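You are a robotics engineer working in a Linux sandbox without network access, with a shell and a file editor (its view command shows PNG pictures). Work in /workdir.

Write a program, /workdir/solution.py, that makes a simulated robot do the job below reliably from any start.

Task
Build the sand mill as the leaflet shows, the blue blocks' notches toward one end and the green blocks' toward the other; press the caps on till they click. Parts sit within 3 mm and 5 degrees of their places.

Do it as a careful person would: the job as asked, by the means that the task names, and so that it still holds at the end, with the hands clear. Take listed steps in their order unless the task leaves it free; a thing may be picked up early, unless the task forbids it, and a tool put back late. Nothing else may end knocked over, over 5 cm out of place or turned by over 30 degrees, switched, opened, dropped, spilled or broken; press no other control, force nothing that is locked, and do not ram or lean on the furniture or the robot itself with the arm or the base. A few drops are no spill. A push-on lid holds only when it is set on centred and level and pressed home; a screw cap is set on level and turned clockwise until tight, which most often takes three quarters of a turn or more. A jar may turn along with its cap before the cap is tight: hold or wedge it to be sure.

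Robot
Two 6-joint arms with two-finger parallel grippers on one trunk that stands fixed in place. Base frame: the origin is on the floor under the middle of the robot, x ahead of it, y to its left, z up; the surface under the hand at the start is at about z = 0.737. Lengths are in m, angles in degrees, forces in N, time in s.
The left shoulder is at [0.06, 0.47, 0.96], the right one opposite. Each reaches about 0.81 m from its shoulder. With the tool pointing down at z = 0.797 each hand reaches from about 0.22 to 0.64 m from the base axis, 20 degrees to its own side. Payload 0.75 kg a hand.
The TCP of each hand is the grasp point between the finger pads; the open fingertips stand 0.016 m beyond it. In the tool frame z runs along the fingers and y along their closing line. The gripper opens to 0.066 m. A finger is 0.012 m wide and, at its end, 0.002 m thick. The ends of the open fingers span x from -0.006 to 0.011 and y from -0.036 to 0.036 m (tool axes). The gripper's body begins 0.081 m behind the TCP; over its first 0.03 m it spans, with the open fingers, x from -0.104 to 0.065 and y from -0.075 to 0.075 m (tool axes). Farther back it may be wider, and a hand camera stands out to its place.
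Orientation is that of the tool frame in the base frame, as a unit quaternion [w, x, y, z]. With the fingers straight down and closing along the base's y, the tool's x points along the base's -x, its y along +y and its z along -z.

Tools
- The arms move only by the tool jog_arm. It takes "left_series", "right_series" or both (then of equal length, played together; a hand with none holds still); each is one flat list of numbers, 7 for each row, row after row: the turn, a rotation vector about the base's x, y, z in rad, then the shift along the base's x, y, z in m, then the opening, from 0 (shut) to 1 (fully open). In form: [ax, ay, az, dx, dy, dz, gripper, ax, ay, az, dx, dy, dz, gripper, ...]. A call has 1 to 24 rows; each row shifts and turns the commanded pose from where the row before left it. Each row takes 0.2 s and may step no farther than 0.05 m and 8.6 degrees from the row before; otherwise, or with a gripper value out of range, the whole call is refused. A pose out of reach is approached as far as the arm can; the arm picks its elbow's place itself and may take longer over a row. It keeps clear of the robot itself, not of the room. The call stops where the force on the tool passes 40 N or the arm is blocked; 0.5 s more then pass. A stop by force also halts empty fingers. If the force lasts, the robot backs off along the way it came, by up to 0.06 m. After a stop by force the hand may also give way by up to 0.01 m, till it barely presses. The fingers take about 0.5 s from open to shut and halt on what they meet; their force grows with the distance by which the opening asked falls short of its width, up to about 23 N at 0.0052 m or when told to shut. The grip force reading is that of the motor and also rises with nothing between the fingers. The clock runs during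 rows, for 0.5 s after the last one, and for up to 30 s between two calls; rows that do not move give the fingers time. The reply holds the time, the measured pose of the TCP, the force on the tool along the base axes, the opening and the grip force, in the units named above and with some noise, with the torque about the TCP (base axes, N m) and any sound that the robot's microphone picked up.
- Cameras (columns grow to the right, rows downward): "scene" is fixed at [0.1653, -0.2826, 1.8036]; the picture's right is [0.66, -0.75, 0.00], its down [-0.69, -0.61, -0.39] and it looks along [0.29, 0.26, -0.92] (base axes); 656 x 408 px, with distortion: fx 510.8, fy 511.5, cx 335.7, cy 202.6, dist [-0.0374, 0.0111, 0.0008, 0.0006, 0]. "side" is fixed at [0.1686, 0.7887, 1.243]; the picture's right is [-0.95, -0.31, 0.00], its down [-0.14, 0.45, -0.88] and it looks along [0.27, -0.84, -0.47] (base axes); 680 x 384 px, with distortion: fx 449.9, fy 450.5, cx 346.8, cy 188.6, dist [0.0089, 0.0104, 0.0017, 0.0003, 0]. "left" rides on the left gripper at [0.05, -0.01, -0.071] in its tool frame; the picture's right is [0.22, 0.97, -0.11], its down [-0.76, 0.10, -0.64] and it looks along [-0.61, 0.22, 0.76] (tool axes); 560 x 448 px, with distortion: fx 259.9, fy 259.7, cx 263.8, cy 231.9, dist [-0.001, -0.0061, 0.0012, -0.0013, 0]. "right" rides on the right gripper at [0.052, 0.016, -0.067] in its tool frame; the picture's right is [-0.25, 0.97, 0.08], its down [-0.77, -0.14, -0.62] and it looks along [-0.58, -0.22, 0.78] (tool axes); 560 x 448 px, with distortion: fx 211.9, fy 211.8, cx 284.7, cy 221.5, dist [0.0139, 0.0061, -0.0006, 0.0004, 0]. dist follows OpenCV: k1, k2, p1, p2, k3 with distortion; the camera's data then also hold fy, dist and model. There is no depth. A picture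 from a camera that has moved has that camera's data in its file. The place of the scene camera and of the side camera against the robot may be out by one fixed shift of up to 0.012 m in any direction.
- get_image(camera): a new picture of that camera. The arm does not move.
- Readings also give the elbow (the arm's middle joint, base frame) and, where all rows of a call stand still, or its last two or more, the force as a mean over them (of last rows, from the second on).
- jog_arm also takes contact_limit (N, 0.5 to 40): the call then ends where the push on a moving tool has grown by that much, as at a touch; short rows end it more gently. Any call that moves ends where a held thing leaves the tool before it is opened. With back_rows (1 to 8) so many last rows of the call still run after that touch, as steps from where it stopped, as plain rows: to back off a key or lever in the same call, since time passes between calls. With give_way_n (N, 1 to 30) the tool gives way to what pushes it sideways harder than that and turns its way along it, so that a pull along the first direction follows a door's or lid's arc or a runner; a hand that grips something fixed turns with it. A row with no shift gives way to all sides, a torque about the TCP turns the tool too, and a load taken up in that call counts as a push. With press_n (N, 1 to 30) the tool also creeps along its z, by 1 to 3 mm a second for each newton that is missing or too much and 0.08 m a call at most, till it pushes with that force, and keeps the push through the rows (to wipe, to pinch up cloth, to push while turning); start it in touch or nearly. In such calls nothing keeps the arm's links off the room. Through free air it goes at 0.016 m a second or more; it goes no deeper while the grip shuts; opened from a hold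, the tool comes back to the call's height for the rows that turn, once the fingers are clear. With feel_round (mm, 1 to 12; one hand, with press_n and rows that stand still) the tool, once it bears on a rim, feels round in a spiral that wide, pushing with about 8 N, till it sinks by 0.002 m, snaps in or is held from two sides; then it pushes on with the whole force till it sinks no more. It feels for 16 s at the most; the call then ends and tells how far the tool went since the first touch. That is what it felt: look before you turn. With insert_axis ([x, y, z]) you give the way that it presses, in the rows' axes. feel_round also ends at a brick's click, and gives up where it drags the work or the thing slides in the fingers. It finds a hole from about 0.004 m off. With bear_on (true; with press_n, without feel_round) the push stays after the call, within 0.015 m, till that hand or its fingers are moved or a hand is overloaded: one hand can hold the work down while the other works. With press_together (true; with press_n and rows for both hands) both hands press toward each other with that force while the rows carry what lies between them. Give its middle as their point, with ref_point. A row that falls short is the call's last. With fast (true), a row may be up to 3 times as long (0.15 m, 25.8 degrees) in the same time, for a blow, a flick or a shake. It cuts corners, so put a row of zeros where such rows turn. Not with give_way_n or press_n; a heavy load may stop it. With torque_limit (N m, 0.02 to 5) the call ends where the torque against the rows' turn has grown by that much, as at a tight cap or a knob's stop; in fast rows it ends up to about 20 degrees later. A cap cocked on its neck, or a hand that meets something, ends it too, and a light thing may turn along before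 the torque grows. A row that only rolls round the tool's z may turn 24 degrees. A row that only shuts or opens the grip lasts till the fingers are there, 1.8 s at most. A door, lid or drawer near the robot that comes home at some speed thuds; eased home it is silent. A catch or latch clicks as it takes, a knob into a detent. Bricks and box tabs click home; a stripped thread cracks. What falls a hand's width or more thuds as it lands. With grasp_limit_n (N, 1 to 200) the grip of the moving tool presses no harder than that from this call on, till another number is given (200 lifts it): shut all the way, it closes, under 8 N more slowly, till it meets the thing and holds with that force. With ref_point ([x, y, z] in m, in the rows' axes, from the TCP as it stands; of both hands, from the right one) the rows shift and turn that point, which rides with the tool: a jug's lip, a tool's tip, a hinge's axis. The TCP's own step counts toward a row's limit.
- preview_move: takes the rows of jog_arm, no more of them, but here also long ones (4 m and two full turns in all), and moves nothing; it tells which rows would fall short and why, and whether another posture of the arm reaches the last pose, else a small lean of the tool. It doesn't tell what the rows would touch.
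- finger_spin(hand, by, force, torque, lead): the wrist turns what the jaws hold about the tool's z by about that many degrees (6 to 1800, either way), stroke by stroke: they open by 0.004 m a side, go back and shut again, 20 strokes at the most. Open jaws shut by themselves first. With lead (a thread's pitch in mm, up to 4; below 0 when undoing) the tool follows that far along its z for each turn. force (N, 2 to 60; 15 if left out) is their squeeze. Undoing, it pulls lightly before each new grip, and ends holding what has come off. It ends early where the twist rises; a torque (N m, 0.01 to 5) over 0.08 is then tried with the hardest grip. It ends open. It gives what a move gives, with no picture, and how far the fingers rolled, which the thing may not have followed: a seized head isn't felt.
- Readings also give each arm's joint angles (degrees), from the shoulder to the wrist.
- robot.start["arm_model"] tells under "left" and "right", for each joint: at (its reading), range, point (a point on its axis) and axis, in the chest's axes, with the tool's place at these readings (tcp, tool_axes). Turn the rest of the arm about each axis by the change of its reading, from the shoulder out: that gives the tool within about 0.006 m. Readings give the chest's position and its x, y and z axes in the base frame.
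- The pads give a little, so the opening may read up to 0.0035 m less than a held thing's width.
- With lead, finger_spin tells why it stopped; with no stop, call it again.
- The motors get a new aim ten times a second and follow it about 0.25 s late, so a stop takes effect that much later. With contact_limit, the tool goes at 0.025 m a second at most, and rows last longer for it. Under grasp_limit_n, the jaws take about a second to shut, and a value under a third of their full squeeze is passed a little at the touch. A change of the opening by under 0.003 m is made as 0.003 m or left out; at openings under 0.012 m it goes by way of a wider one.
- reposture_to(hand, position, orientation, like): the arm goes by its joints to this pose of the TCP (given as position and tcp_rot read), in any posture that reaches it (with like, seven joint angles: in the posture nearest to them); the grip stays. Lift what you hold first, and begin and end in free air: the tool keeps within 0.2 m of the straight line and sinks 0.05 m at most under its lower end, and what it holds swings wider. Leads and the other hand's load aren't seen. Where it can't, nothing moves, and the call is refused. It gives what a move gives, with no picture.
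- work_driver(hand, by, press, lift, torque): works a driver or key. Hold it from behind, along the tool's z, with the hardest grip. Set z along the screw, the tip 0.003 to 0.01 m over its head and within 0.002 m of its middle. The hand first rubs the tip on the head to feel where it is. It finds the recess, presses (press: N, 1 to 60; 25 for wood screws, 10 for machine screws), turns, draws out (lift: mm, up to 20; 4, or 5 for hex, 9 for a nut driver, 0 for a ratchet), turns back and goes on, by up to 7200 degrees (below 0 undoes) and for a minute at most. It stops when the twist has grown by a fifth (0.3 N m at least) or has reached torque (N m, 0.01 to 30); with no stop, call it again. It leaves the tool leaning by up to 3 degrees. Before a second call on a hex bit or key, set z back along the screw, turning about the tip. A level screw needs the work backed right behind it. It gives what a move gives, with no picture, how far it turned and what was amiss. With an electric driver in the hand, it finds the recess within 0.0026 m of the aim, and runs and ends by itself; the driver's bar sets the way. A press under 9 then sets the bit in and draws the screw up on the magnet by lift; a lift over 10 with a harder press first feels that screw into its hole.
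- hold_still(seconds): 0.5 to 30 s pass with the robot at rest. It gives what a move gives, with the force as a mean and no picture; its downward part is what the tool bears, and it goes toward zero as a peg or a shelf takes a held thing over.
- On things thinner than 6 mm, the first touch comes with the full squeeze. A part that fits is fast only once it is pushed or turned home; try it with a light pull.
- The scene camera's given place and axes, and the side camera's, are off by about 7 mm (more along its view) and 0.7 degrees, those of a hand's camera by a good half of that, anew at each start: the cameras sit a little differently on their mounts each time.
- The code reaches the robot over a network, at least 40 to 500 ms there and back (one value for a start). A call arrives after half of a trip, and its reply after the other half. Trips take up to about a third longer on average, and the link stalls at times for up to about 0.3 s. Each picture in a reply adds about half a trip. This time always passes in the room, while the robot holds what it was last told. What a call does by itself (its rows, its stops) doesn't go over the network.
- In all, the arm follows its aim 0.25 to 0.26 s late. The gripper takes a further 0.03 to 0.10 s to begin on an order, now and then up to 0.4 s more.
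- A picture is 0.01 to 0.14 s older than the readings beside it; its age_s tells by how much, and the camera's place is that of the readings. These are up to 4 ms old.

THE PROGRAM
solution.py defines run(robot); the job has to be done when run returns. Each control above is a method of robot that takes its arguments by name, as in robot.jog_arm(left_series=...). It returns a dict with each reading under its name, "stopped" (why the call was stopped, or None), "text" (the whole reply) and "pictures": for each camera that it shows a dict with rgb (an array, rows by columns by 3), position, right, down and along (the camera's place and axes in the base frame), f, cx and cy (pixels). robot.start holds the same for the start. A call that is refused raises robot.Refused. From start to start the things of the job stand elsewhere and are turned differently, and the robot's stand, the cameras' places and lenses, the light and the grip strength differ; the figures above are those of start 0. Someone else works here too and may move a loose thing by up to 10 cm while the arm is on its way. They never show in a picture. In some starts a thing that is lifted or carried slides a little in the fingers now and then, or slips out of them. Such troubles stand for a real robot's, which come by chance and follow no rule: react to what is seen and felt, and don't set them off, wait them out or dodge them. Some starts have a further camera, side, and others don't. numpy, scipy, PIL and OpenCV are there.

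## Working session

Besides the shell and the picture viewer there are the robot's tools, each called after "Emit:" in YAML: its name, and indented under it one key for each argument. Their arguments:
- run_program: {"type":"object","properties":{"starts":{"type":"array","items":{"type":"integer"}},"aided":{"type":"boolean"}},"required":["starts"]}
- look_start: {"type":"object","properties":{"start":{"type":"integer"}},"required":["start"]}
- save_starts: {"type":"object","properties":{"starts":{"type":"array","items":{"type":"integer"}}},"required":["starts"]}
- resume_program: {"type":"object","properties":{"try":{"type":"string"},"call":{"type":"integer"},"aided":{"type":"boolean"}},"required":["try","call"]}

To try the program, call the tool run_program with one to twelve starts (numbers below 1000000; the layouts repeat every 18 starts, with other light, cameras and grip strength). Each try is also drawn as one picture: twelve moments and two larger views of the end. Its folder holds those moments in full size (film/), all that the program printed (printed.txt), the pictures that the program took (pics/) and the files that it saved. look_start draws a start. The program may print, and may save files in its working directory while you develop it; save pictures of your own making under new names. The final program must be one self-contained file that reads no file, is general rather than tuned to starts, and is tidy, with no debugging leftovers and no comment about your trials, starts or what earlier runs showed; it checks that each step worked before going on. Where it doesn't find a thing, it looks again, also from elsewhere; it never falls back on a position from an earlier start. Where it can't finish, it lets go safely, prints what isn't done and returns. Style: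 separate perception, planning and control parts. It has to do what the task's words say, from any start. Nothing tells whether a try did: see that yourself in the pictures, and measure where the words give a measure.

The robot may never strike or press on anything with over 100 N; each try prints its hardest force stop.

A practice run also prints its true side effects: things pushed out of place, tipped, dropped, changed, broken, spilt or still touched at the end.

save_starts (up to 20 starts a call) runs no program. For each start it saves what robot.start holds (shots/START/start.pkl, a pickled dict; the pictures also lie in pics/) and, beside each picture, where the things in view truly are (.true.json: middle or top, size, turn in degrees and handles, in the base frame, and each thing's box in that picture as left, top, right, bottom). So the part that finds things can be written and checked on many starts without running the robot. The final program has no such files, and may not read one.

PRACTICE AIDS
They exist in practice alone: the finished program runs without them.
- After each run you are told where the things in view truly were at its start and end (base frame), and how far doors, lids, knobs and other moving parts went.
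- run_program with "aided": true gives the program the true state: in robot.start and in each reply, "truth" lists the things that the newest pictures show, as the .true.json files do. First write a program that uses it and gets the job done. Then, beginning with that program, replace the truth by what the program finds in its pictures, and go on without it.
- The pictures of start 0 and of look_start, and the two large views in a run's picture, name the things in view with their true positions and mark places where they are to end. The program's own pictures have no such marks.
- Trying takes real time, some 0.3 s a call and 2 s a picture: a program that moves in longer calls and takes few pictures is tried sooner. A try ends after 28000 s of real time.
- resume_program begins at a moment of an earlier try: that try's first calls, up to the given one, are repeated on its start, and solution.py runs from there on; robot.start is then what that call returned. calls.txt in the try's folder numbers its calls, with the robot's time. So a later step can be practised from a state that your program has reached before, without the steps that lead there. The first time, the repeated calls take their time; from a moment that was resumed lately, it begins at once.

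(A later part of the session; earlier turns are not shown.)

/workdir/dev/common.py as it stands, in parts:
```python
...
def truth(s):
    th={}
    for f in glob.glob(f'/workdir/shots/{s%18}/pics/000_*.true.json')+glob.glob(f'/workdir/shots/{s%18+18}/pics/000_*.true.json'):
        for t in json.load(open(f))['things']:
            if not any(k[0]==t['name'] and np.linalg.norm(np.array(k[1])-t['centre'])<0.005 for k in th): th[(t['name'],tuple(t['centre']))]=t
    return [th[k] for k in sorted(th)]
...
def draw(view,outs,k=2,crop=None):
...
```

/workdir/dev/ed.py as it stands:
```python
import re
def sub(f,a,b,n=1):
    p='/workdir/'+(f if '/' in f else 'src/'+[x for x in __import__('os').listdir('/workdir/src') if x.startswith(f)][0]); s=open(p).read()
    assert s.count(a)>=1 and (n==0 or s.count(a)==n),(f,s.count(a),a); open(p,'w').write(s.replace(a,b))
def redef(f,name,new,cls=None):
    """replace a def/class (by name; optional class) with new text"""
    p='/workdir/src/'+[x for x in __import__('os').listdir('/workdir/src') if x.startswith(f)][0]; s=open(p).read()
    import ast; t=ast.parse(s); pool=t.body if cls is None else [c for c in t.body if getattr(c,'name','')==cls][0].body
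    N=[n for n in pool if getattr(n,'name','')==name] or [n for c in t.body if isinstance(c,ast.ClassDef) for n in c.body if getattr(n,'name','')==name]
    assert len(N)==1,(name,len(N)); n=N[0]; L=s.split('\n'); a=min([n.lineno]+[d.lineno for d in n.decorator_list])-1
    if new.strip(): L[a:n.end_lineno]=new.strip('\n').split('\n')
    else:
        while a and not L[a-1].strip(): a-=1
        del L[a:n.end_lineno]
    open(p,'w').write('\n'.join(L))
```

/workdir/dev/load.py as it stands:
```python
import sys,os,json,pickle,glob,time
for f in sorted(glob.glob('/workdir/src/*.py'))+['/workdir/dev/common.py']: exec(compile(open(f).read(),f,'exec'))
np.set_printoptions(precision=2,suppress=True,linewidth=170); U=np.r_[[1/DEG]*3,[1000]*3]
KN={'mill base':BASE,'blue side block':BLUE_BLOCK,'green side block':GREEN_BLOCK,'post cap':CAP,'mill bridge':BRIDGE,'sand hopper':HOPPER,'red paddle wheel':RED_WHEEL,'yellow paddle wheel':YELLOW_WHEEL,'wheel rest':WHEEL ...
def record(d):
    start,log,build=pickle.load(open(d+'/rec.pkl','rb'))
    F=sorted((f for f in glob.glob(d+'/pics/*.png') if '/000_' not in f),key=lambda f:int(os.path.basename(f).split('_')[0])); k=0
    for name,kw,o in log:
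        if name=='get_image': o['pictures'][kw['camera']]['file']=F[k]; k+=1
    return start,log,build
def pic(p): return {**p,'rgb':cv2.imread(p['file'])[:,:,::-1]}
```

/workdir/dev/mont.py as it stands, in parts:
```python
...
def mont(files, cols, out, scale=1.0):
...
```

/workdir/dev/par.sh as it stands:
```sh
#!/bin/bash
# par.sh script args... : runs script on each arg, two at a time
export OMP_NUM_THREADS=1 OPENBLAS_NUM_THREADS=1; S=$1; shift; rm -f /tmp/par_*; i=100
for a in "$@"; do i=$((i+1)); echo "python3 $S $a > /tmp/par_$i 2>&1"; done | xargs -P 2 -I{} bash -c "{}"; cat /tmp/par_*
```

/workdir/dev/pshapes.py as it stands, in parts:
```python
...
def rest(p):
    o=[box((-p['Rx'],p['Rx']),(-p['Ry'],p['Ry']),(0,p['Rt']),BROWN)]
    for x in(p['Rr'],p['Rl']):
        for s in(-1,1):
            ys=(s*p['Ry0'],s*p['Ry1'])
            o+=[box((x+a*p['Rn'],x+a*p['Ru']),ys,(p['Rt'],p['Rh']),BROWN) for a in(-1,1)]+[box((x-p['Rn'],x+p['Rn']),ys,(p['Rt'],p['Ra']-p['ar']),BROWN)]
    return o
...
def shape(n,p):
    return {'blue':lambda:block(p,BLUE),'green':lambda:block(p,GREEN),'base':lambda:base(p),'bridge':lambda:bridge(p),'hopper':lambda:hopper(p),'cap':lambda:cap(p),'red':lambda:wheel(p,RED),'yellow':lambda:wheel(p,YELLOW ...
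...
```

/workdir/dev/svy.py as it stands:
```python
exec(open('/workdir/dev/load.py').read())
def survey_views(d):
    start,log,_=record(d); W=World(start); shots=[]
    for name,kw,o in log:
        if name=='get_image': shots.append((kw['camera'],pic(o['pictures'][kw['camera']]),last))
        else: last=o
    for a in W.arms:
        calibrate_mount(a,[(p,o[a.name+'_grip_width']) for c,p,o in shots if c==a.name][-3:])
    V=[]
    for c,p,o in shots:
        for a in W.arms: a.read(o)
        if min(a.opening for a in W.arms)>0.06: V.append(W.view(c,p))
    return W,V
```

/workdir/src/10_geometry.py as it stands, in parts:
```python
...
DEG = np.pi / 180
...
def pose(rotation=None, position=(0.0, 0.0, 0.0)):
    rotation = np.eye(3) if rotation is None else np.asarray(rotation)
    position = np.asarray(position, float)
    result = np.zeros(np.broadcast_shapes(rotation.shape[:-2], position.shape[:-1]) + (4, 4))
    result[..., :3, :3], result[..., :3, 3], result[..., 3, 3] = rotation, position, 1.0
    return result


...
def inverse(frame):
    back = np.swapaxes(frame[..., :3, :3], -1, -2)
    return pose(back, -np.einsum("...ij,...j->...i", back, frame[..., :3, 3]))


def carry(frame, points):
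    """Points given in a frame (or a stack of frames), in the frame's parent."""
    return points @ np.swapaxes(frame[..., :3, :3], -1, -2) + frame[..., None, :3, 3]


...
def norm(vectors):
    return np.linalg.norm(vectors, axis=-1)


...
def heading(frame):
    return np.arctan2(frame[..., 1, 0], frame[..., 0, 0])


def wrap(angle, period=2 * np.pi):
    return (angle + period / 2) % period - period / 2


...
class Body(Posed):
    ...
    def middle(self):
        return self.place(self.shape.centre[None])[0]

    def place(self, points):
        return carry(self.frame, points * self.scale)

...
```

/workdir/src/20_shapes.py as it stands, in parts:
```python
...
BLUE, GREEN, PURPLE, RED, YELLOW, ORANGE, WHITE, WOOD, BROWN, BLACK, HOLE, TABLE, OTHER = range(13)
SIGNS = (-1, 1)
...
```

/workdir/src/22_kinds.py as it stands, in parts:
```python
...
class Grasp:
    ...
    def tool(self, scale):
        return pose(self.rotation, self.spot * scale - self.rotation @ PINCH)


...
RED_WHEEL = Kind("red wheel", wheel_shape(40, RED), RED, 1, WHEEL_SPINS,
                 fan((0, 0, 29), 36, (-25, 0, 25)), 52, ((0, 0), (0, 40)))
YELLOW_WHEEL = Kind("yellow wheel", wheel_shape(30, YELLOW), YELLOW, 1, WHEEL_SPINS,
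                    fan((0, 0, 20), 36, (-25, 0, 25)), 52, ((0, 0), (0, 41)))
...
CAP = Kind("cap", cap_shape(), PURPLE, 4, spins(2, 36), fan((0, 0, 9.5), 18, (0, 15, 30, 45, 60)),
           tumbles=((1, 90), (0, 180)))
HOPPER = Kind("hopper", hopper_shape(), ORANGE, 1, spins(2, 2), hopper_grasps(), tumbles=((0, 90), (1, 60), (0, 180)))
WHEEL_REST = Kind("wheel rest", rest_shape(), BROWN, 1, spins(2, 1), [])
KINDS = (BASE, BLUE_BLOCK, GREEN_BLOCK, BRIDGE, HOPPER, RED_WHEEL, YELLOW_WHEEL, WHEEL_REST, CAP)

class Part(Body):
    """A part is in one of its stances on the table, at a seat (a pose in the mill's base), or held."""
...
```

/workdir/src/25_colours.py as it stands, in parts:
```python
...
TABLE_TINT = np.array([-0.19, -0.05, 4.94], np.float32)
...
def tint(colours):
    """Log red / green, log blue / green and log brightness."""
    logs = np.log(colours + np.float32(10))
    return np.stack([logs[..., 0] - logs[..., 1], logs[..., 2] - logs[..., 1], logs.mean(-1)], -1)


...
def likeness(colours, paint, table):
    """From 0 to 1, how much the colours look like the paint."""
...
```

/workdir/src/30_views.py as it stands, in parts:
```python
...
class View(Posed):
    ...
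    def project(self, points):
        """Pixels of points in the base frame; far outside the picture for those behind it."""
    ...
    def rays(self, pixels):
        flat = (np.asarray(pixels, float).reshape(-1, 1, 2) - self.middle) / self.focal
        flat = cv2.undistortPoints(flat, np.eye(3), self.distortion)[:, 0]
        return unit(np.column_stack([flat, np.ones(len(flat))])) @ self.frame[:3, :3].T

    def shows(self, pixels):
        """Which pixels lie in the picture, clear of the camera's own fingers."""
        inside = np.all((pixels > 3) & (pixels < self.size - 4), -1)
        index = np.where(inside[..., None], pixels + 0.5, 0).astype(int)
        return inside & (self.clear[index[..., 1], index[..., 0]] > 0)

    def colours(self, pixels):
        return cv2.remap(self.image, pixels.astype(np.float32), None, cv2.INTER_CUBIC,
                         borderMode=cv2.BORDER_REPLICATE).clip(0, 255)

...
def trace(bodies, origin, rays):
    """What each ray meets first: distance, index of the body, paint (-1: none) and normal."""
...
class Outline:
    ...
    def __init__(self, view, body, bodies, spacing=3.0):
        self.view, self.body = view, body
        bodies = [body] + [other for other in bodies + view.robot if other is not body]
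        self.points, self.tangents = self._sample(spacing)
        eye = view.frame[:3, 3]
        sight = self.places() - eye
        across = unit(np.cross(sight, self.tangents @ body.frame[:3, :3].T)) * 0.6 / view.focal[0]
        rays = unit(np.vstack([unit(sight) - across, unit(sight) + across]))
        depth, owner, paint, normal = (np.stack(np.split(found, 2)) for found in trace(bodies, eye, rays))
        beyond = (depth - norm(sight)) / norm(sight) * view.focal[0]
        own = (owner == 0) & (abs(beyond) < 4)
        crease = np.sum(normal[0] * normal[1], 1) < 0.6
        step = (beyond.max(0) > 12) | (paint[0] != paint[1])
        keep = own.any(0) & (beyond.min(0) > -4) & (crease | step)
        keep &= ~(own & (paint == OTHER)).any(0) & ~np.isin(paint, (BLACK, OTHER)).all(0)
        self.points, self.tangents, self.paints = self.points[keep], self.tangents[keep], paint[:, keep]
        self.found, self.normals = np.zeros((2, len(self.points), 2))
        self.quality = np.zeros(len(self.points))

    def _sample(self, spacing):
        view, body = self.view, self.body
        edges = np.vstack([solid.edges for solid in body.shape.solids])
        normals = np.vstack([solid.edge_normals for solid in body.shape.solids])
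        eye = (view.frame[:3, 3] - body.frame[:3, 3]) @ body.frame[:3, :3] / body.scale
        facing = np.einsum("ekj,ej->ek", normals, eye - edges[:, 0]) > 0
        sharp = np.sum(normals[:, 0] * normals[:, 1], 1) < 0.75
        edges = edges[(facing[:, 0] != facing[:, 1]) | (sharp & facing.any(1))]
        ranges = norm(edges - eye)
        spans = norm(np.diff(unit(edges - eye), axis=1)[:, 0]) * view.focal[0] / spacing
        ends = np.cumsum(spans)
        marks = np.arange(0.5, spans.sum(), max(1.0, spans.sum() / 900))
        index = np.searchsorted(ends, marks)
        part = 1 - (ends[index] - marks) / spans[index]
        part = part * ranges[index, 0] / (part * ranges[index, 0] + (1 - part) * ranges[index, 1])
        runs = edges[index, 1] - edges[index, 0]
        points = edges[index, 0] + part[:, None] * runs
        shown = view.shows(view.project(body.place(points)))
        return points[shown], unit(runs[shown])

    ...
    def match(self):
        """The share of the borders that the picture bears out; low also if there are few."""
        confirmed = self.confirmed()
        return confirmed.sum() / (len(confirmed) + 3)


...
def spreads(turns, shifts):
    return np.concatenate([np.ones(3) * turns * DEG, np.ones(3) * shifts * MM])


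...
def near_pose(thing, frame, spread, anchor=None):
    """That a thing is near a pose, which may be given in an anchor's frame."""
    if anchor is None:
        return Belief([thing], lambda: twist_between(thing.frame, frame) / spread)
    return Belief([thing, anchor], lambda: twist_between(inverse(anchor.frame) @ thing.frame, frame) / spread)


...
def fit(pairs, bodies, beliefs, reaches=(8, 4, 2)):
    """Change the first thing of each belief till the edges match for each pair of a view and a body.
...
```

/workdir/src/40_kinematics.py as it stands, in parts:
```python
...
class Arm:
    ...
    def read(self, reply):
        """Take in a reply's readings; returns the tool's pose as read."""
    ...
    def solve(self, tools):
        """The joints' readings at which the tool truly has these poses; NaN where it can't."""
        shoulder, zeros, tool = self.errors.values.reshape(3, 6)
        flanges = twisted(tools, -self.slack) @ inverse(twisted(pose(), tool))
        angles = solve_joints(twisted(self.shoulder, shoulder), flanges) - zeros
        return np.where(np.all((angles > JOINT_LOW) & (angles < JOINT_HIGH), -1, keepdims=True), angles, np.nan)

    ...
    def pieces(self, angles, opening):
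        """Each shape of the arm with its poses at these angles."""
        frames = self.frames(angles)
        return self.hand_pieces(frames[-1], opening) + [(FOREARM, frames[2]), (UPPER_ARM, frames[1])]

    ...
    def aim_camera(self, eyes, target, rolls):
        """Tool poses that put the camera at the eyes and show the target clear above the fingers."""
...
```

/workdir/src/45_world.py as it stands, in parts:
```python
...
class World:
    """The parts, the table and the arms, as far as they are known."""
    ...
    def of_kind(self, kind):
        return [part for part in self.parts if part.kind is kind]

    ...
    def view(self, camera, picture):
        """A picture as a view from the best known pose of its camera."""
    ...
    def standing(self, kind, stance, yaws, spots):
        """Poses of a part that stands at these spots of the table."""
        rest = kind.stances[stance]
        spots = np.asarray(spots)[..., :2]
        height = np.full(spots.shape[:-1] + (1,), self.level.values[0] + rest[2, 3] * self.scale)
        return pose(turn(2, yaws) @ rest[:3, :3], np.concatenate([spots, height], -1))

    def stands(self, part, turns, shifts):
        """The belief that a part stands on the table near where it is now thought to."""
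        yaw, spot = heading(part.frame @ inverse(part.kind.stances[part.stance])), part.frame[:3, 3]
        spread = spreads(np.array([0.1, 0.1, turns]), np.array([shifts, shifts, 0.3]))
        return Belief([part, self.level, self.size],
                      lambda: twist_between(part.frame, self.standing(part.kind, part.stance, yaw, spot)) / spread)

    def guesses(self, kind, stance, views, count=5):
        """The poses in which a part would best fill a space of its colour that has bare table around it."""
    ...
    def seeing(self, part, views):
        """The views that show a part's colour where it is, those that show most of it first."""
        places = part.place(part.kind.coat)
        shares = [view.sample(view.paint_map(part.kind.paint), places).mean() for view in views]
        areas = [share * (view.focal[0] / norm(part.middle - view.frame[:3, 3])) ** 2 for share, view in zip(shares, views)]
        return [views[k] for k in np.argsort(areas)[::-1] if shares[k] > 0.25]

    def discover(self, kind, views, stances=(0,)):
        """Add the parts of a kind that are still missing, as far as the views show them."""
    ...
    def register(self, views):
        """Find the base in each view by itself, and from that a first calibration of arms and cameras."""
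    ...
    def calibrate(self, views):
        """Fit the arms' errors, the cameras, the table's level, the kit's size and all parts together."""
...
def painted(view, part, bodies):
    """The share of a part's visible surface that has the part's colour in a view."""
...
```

View /workdir/out/a.png

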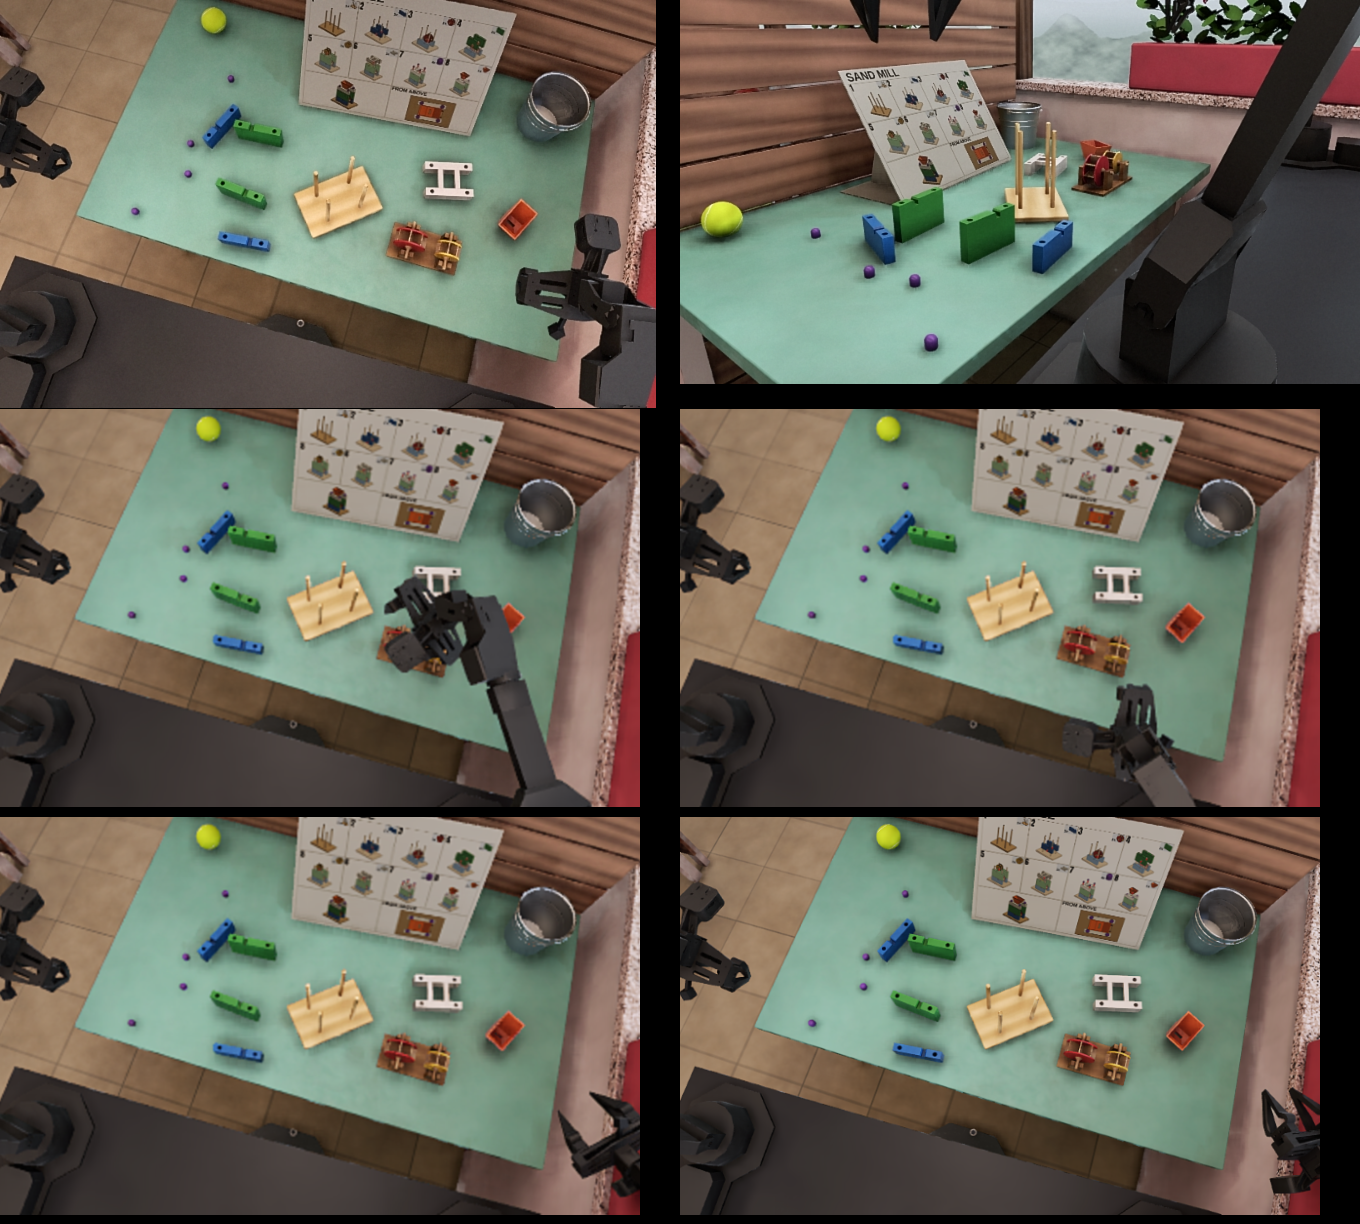

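```bash
cd /workdir && export OMP_NUM_THREADS=1 OPENBLAS_NUM_THREADS=1; cat > /tmp/a.py <<'E'
exec(open('/workdir/dev/load.py').read())
A=[]
for s in range(8):
    st=pickle.load(open(f'shots/{s}/start.pkl','rb')); W=World(st)
    for a in W.arms: A.append((a,W.view(a.name,st['pictures'][a.name])))
G=np.array([(x,y,z) for x in np.arange(.2,.8,.04) for y in np.arange(-.1,.70,.04) for z in (0.74,0.80)])
B=np.array([carry(pose(None,(x,y,.74)),np.array([(a*.07,b*.07,z) for a in SIGNS for b in SIGNS for z in(0,)]+[(a*.04,b*.04,.15) for a in SIGNS for b in SIGNS])) for x in (.28,.36,.44,.52) for y in (-.24,-.16,-.08,0)])
def cover(L):
    x,y,z,tx,ty,roll=L; out=[];bs=[]
    for a,v in A:
        q=a.solve(a.aim_camera(np.array([x,y*a.side,z]),np.array([tx,ty*a.side,0.76]),roll*DEG*a.side))
        if np.isnan(q).any() or q[4]<25*DEG or q[4]>115*DEG or abs(q[5])>150*DEG or q[2]<35*DEG or abs(q[3])>70*DEG: return None
        P=np.vstack([carry(f,sh.corners) for sh,f in a.pieces(q,0.066)[:5]])
        if P[:,2].min()<0.99 or P[:,0].max()>0.6 or abs(P[:,1]).max()>0.58: return None
        v.frame=a.tool(q)@a.mount; g=G*(1,a.side,1); out.append(v.shows(v.project(g))*np.clip(.42/norm(g-v.frame[:3,3]),0,1)**2); bs.append(v.shows(v.project(B)).mean(1)>0.8)
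    return np.array(out).reshape(len(A),-1,2).min(2),np.array(bs)*1.
rng=np.random.default_rng(0); cand=[]
for i in range(9000):
    L=(round(rng.uniform(.22,.5),2),round(rng.uniform(.1,.55),2),1.1,round(rng.uniform(.25,.62),2),round(rng.uniform(-.15,.6),2),int(rng.integers(-18,18)*10)); c=cover(L)
    if c is not None: cand.append((L,*c))
def f(S):
    h=sum(e[1] for e in S); b=sum(e[2] for e in S); return (1-np.exp(-2*h)).mean()+0.5*(1-np.exp(-.7*b)).mean()
S=[]
for it in range(21):
    if len(S)==7: S.pop(0)
    base=(None,sum(e[1] for e in S),sum(e[2] for e in S)); S.append(max(cand,key=lambda e:f([base,e])))
print(len(cand),f(S),(sum(e[1] for e in S)>0.3).mean(),sum(e[2] for e in S).min())
a=A[0][0]
for e in S:
    x,y,z,tx,ty,roll=e[0]; print(e[0],a.solve(a.aim_camera(np.array([x,y,z]),np.array([tx,ty,0.76]),roll*DEG))/DEG,e[2].mean().round(2))
E
python3 /tmp/a.py; dev/par.sh dev/t_survey.py runs/012_start{20,21,24,27,29,32,35} | grep -v slack
```

```text
3395 1.4578714710894363 0.9994140625 2.0
(0.23, 0.53, 1.1, 0.58, 0.42, 90) [ -0.76 -57.28 145.21   7.71  49.37 107.43] 0.93
(0.38, 0.41, 1.1, 0.34, -0.02, -120) [  7.52  12.66 100.66 -58.43 101.48   4.94] 0.81
(0.29, 0.53, 1.1, 0.46, 0.39, 60) [  5.07 -33.49 127.71  -5.14  65.49 110.9 ] 0.94
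(0.25, 0.53, 1.1, 0.38, 0.57, 80) [ -6.32 -29.24 127.25  19.77  77.76  61.75] 0.21
(0.25, 0.5, 1.1, 0.47, 0.41, 60) [ -9.5  -39.82 131.57   7.12  66.12  77.75] 0.82
(0.36, 0.42, 1.1, 0.3, -0.15, -100) [  6.93  11.34 100.99 -58.9  107.25  25.69] 0.88
(0.3, 0.5, 1.1, 0.38, 0.58, 130) [-18.63 -20.03 125.07  31.09  80.64  74.52] 0.05
20 t [ 0.37  5.93 12.25  1.47] scale 0.9382 0.9396 z [-1.98] 12
MISSING red paddle wheel [0.329, -0.296, 0.797]
MISSING yellow paddle wheel [0.329, -0.386, 0.797]
  gauge [1.45 1.26 9.18 2.73] max res 1.1 yaw [0.6 0.5 0.5 0.5 1.  0.  0.  0.  0.  0.  1.3 0.3]
21 t [ 0.36  7.95 11.53  1.7 ] scale 1.0094 1.0144 z [-0.87] 12
MISSING red paddle wheel [0.335, -0.259, 0.796]
MISSING yellow paddle wheel [0.344, -0.356, 0.796]
  gauge [ 0.04 -0.63  6.86  1.72] max res 0.7 yaw [ 0.7 -0.1  0.6  0.1  0.1  0.3  0.   0.   0.   0.   0.4  0.7]
24 t [ 0.35  7.76 12.71  1.47] scale 1.0296 1.0355 z [0.06] 12
MISSING red paddle wheel [0.321, -0.251, 0.791]
MISSING yellow paddle wheel [0.321, -0.35, 0.791]
  gauge [-6.22 -1.4   0.17 -0.69] max res 0.7 yaw [-0.  -0.5 -0.2  0.2  0.1  0.   0.   0.   0.   0.  -0.2 -0.3]
27 t [ 0.38  8.04 12.18  1.67] scale 1.0543 1.0604 z [-0.16] 12
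MISSING red paddle wheel [0.314, -0.42, 0.803]
MISSING yellow paddle wheel [0.312, -0.521, 0.803]
  gauge [ 0.9  -3.32  7.69  1.15] max res 0.6 yaw [ 0.4  0.   0.4 -0.   0.9  0.4  0.   0.   0.   0.   0.3  0.3]
29 t [ 0.37  8.3  13.15  1.67] scale 1.0293 1.0355 z [-0.81] 12
MISSING red paddle wheel [0.322, -0.322, 0.794]
MISSING yellow paddle wheel [0.343, -0.419, 0.794]
  gauge [-3.12  1.99 -9.71 -0.98] max res 0.6 yaw [-0.  -0.9 -0.7 -0.7 -1.  -0.3  0.   0.   0.   0.  -0.8 -0.1]
32 t [ 0.39  8.39 13.36  1.59] scale 1.0378 1.0451 z [1.65] 12
MISSING red paddle wheel [0.33, -0.34, 0.79]
MISSING yellow paddle wheel [0.318, -0.44, 0.79]
  gauge [ 5.32  1.18 -4.74  0.08] max res 0.7 yaw [-0.7 -0.3 -0.2 -0.   0.3 -0.7  0.   0.   0.   0.  -0.4  0. ]
35 t [ 0.38  7.5  11.94  1.84] scale 0.9291 0.9338 z [-0.72] 13
MISSING red paddle wheel [0.291, -0.229, 0.787]
  gauge [-3.67  0.99  2.83 -3.03] max res 4.2 yaw [ 0.6 -0.3  0.6 -0.1 -0.3 -0.2  0.   0.   0.   0.  -0.5  0.6  0.2]
```

```bash
cd /workdir && export OMP_NUM_THREADS=1 OPENBLAS_NUM_THREADS=1; cat > /tmp/a.py <<'E'
exec(open('/workdir/dev/svy.py').read())
ims=[]
for s in (20,35):
  W,V=survey_views(f'runs/012_start{s}'); W.register(V); W.calibrate(V)
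  for k in (HOPPER,WHEEL_REST): W.discover(k,V)
  W.calibrate(V)
  for k in (RED_WHEEL,YELLOW_WHEEL):
    t=[t for t in truth(s) if KN.get(t['name']) is k][0]; print(k.name,t['centre'],t['yaw'],len(k.coat))
    for frame in list(W.guesses(k,0,V))[:4]+[W.standing(k,0,t['yaw']*DEG,t['centre'])]:
        part=Part(k,frame,W.size); seeing=[copy.copy(v) for v in W.seeing(part,V)[:4]]
        beliefs=[W.stands(part,15,15)]+[near_pose(v,v.frame,spreads(.3,1.5)) for v in seeing]
        O=fit([(v,part) for v in seeing],W.parts,beliefs,(10,7,4,2))
        print('  ',frame[:2,3]*1000,round(heading(frame)/DEG),' '.join('%d:%.2f/%.2f'%(len(o.points),o.match(),painted(o.view,part,W.parts)) for o in O))
    ims+=[draw(o.view,[o],4,(90,90)) for o in O[:3]]
mont(ims,6,'out/a.png',1)
E
python3 /tmp/a.py
```

```text
red wheel [0.329, -0.296, 0.797] 90.0 200
   [ 338. -296.] 90 68:0.47/0.95 48:0.51/0.92 41:0.45/0.95 36:0.33/0.84
   [ 338. -296.] 0 60:0.16/0.42 86:0.28/0.72 37:0.20/0.63 48:0.40/0.57
   [ 338. -332.] 100 58:0.15/0.45 39:0.45/0.87 79:0.17/0.46 65:0.18/0.43
   [ 332. -332.] 70 48:0.41/0.44 64:0.22/0.55 56:0.30/0.66 65:0.21/0.27
   [ 329. -296.] 90 53:0.66/0.97 41:0.40/0.94 65:0.50/0.93 28:0.31/0.92
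yellow wheel [0.329, -0.386, 0.797] 90.0 200
   [794. 352.] 80 57:0.36/0.57 57:0.24/0.59 43:0.39/0.53 61:0.26/0.65
   [788. 352.] 170 37:0.27/0.57 31:0.17/0.58 41:0.18/0.58 48:0.42/0.51
   [776. 376.] 50 61:0.41/0.54 47:0.24/0.42 49:0.20/0.50 41:0.14/0.38
   [764. 352.] 100 66:0.36/0.51 70:0.27/0.48 51:0.38/0.45 51:0.22/0.36
   [ 329. -386.] 90 
red wheel [0.291, -0.229, 0.787] 94.0 200
   [ 284. -224.] 80 102:0.80/0.97 58:0.75/0.88 53:0.42/0.92 42:0.54/0.96
   [ 290. -230.] 110 102:0.82/0.97 58:0.70/0.87 42:0.58/0.96 32:0.56/0.79
   [ 284. -260.] 80 69:0.24/0.41 104:0.14/0.40 54:0.28/0.69 20:0.13/0.70
   [ 290. -260.] 110 61:0.26/0.45 115:0.14/0.59 71:0.14/0.25 45:0.33/0.37
   [ 291. -229.] 94 102:0.80/0.97 41:0.55/0.79 42:0.57/0.96 32:0.59/0.80
yellow wheel [0.297, -0.318, 0.787] 95.0 200
   [ 296. -314.] 90 64:0.76/0.93 46:0.63/0.63 52:0.76/0.89 38:0.39/0.71
   [ 290. -314.] 60 27:0.54/0.31 41:0.23/0.23 10:0.38/0.39
   [788. 322.] 70 49:0.24/0.44 82:0.21/0.31 31:0.32/0.38
   [794. 322.] 100 54:0.39/0.44 80:0.31/0.32 75:0.20/0.26 37:0.18/0.44
   [ 297. -318.] 95 63:0.76/0.93 43:0.60/0.64 39:0.42/0.71 27:0.55/0.62
```

View /workdir/out/a.png

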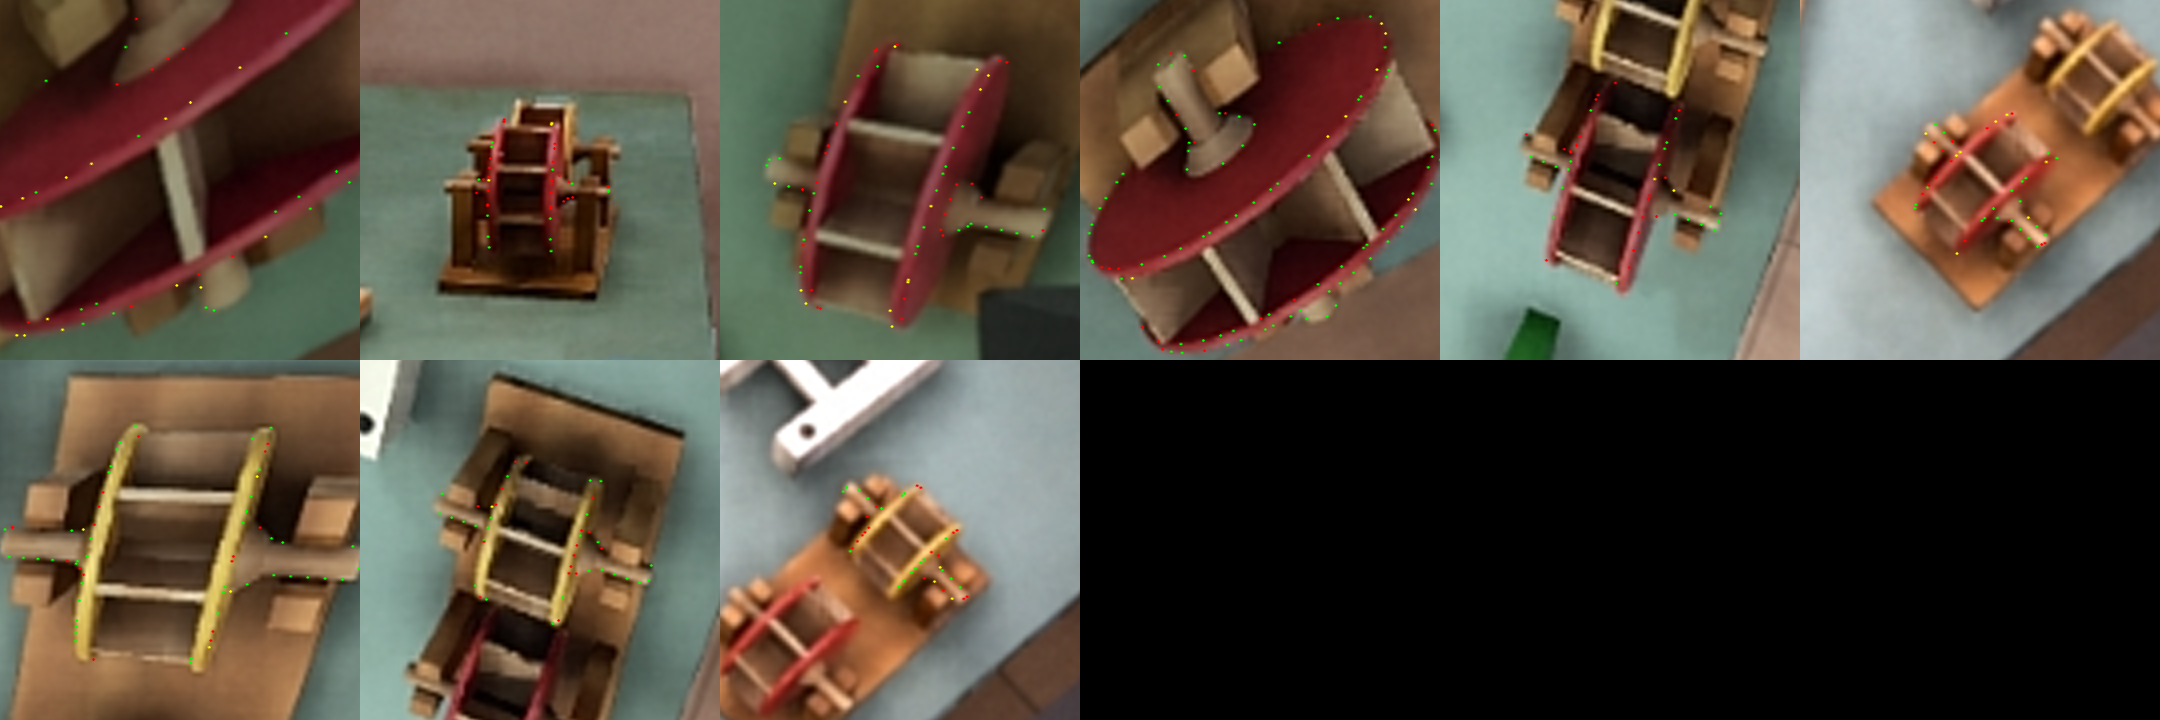

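```bash
cd /workdir && export OMP_NUM_THREADS=1 OPENBLAS_NUM_THREADS=1; cat > /tmp/e.py <<'E'
exec(open('/workdir/dev/ed.py').read())
sub('30','keep &= ~(own & (paint == OTHER)).any(0) & ~np.isin','keep &= ~np.isin')
sub('30','''        edges = np.vstack([solid.edges for solid in body.shape.solids])
        normals = np.vstack([solid.edge_normals for solid in body.shape.solids])
''','''        solids = [solid for solid in body.shape.solids if solid.paint != OTHER]
        edges = np.vstack([solid.edges for solid in solids])
        normals = np.vstack([solid.edge_normals for solid in solids])
''')
sub('22','RED_WHEEL, YELLOW_WHEEL, WHEEL_REST, CAP)','WHEEL_REST, RED_WHEEL, YELLOW_WHEEL, CAP)')
E
python3 /tmp/e.py
cat > dev/col3.py <<'E'
exec(open('/workdir/dev/svy.py').read())
d=sys.argv[1]; s=int(d.split('start')[-1]); W,V=survey_views(d)
if not W.register(V): sys.exit()
W.calibrate(V)
for k in KINDS[:6]+(CAP,): W.discover(k,V)
W.calibrate(V); T=truth(s); tr=[t for t in T if t['name']=='wheel rest'][0]; rest=W.of_kind(WHEEL_REST)[0]
print(s,'rest yaw',round(wrap(heading(rest.frame)/DEG-tr['yaw'],360)),end=' ')
for t in T:
    if 'paddle' in t['name']:
        k=KN[t['name']]; p=Part(k,W.standing(k,0,t['yaw']*DEG,np.array(t['centre'])+rest.middle-tr['centre']),W.size); W.parts.append(p)
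        vs=sorted([v for v in V if v.shows(v.project(p.middle[None]))[0]],key=lambda v:norm(v.frame[:3,3]-p.middle)/v.focal[0])[:4]
        O=fit([(v,p) for v in vs],W.parts,[W.stands(p,2,2)],(3,2,2)); print(k.name,['%d:%.2f'%(len(o.points),o.match()) for o in O],(inverse(rest.frame)@p.frame)[:3,3]/W.scale*1000,end=' ')
print(); R=[]
for v in V:
  for p in W.parts:
    px=v.project(p.place(p.kind.coat)); px=px[v.shows(px)]
    if not len(px): continue
    ok=np.ones(len(px),bool)
    for o in ((1,1),(-1,1),(1,-1),(-1,-1)):
        _,own,pt,_=trace([p]+[b for b in W.parts+v.robot if b is not p],v.frame[:3,3],v.rays(px+np.array(o)*.8)); ok&=(own==0)&(pt==p.kind.paint)
    if ok.sum()<8: continue
    c=v.colours(px[ok][None])[0]; R.append((p.kind.paint,s,c,v.table_tint))
pickle.dump(R,open(f'/tmp/col_{s}.pkl','wb'))
E
rm -f /tmp/col_*; dev/par.sh dev/col3.py runs/011_* runs/012_start{20,21,24,27,29,32,35}
cat > /tmp/a.py <<'E'
exec(open('/workdir/dev/load.py').read())
R=sum((pickle.load(open(f,'rb')) for f in glob.glob('/tmp/col_*')),[])
im=np.full((900,1300,3),40,np.uint8); C={BLUE:(255,80,0),GREEN:(0,200,0),PURPLE:(200,0,200),RED:(0,0,255),YELLOW:(0,255,255),ORANGE:(0,140,255),WHITE:(255,255,255),WOOD:(150,200,220),BROWN:(40,80,130)}
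for pt in range(9):
    M=[];L=[]
    for p,s,c,tb in R:
        if p!=pt: continue
        r,b,l=(tint(c)-np.append(0.85*(tb-TABLE_TINT)[:2],tb[2])).T; L.append(likeness(c,pt,tb).mean())
        M.append([np.degrees(np.arctan2(np.median(b),np.median(r))),np.median(np.hypot(r,b)),np.median(l)])
        for x,y in list(zip(r,b))[:12]: cv2.circle(im,(int(550+x*400),int(330-y*400)),1,C[pt],-1)
    print(pt,len(M),np.percentile(M,[0,3,50,97,100],axis=0).T.round(2).tolist(),np.percentile(L,[0,3,10,50]))
cv2.imwrite('out/a.png',im)
E
python3 /tmp/a.py
```

```text
1 rest yaw 0 red wheel ['90:0.69', '106:0.82', '37:0.61', '45:0.49'] [-45.43   0.34  52.16] yellow wheel ['81:0.78', '24:0.13', '36:0.57', '28:0.18'] [50.68  0.24 52.17] 
10 rest yaw 0 red wheel ['124:0.80', '97:0.91', '90:0.47', '60:0.74'] [-44.97   0.17  51.84] yellow wheel ['70:0.65', '26:0.56', '24:0.37', '26:0.42'] [51.11  0.19 52.01] 
13 rest yaw -1 red wheel ['70:0.79', '95:0.71', '66:0.76', '45:0.77'] [-45.08   0.06  51.79] yellow wheel ['88:0.77', '58:0.63', '25:0.64', '29:0.28'] [50.87 -0.   52.03] 
5 rest yaw -1 red wheel ['100:0.76', '52:0.15', '0:0.00', '46:0.69'] [-45.56   0.22  52.06] yellow wheel ['30:0.04', '0:0.00', '33:0.52', '22:0.44'] [50.5   0.64 52.02] 
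20 rest yaw 0 red wheel ['97:0.60', '75:0.59', '83:0.70', '53:0.64'] [-44.85   0.27  52.04] yellow wheel ['61:0.53', '65:0.26', '62:0.48', '23:0.32'] [51.13 -0.01 52.24] 
21 rest yaw 1 red wheel ['119:0.85', '91:0.78', '84:0.76', '84:0.79'] [-45.33  -0.12  52.14] yellow wheel ['84:0.74', '101:0.85', '44:0.71', '85:0.74'] [51.1  -0.01 52.21] 
24 rest yaw 0 red wheel ['126:0.83', '96:0.71', '83:0.62', '63:0.50'] [-45.71   0.22  52.23] yellow wheel ['94:0.68', '52:0.55', '77:0.63', '69:0.49'] [51.    0.15 52.19] 
27 rest yaw 0 red wheel ['116:0.71', '87:0.68', '84:0.56', '54:0.60'] [-45.87  -0.17  52.11] yellow wheel ['106:0.75', '110:0.72', '87:0.69', '16:0.33'] [50.91 -0.07 52.06] 
29 rest yaw 0 red wheel ['115:0.77', '111:0.64', '115:0.65', '47:0.58'] [-45.51  -0.07  51.97] yellow wheel ['112:0.64', '76:0.78', '53:0.64', '12:0.42'] [50.77 -0.04 52.03] 
32 rest yaw 180 red wheel ['120:0.69', '93:0.79', '96:0.60', '53:0.55'] [45.47  0.1  52.04] yellow wheel ['99:0.69', '82:0.80', '65:0.04', '55:0.39'] [-51.49  -0.28  52.09] 
35 rest yaw 1 red wheel ['116:0.79', '81:0.72', '73:0.53', '69:0.75'] [-45.38   0.15  52.17] yellow wheel ['86:0.79', '77:0.85', '44:0.50', '66:0.61'] [50.59  0.15 52.05] 
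0 277 [[-176.66, 131.97, 152.35, 163.48, 169.96], [0.05, 0.46, 0.78, 1.18, 1.29], [-1.52, -1.17, -0.64, 0.01, 0.2]] [0.   0.85 0.93 1.  ]
1 284 [[-160.79, -148.23, -135.05, -125.65, -122.96], [0.24, 0.63, 0.95, 1.3, 1.48], [-1.41, -1.12, -0.66, -0.01, 0.22]] [0.41 0.68 0.94 1.  ]
2 444 [[-179.24, 48.73, 57.05, 74.63, 147.36], [0.11, 0.22, 0.75, 1.01, 1.19], [-1.65, -1.25, -0.59, -0.11, 0.12]] [0.   0.33 0.87 1.  ]
3 98 [[-50.92, -45.79, -5.75, 10.78, 15.25], [0.56, 0.66, 0.99, 1.53, 1.76], [-1.39, -1.28, -0.65, -0.12, -0.01]] [0.36 0.52 0.74 0.99]
4 75 [[-86.14, -82.76, -74.22, -57.86, -48.27], [0.09, 0.35, 0.66, 1.44, 1.74], [-1.89, -1.05, -0.1, 0.31, 0.46]] [0.   0.   0.05 0.67]
5 106 [[-61.7, -58.49, -33.36, -15.07, 178.84], [0.1, 0.28, 0.95, 1.43, 1.55], [-1.52, -1.21, -0.65, -0.13, 0.09]] [0.   0.42 0.76 0.96]
6 134 [[-159.82, -127.32, -72.12, 48.72, 121.74], [0.01, 0.02, 0.09, 0.19, 0.23], [-1.53, -0.25, 0.17, 0.66, 0.69]] [0.   0.27 0.57 0.93]
7 153 [[-153.7, -75.31, -62.75, -49.62, -43.66], [0.22, 0.24, 0.37, 0.47, 0.49], [-0.33, -0.07, 0.14, 0.35, 0.49]] [0.28 0.76 0.88 0.99]
8 118 [[-67.06, -62.33, -50.65, -31.61, -21.58], [0.36, 0.39, 0.56, 0.88, 0.93], [-1.45, -1.33, -0.85, -0.27, -0.15]] [0.39 0.44 0.53 0.86]
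```

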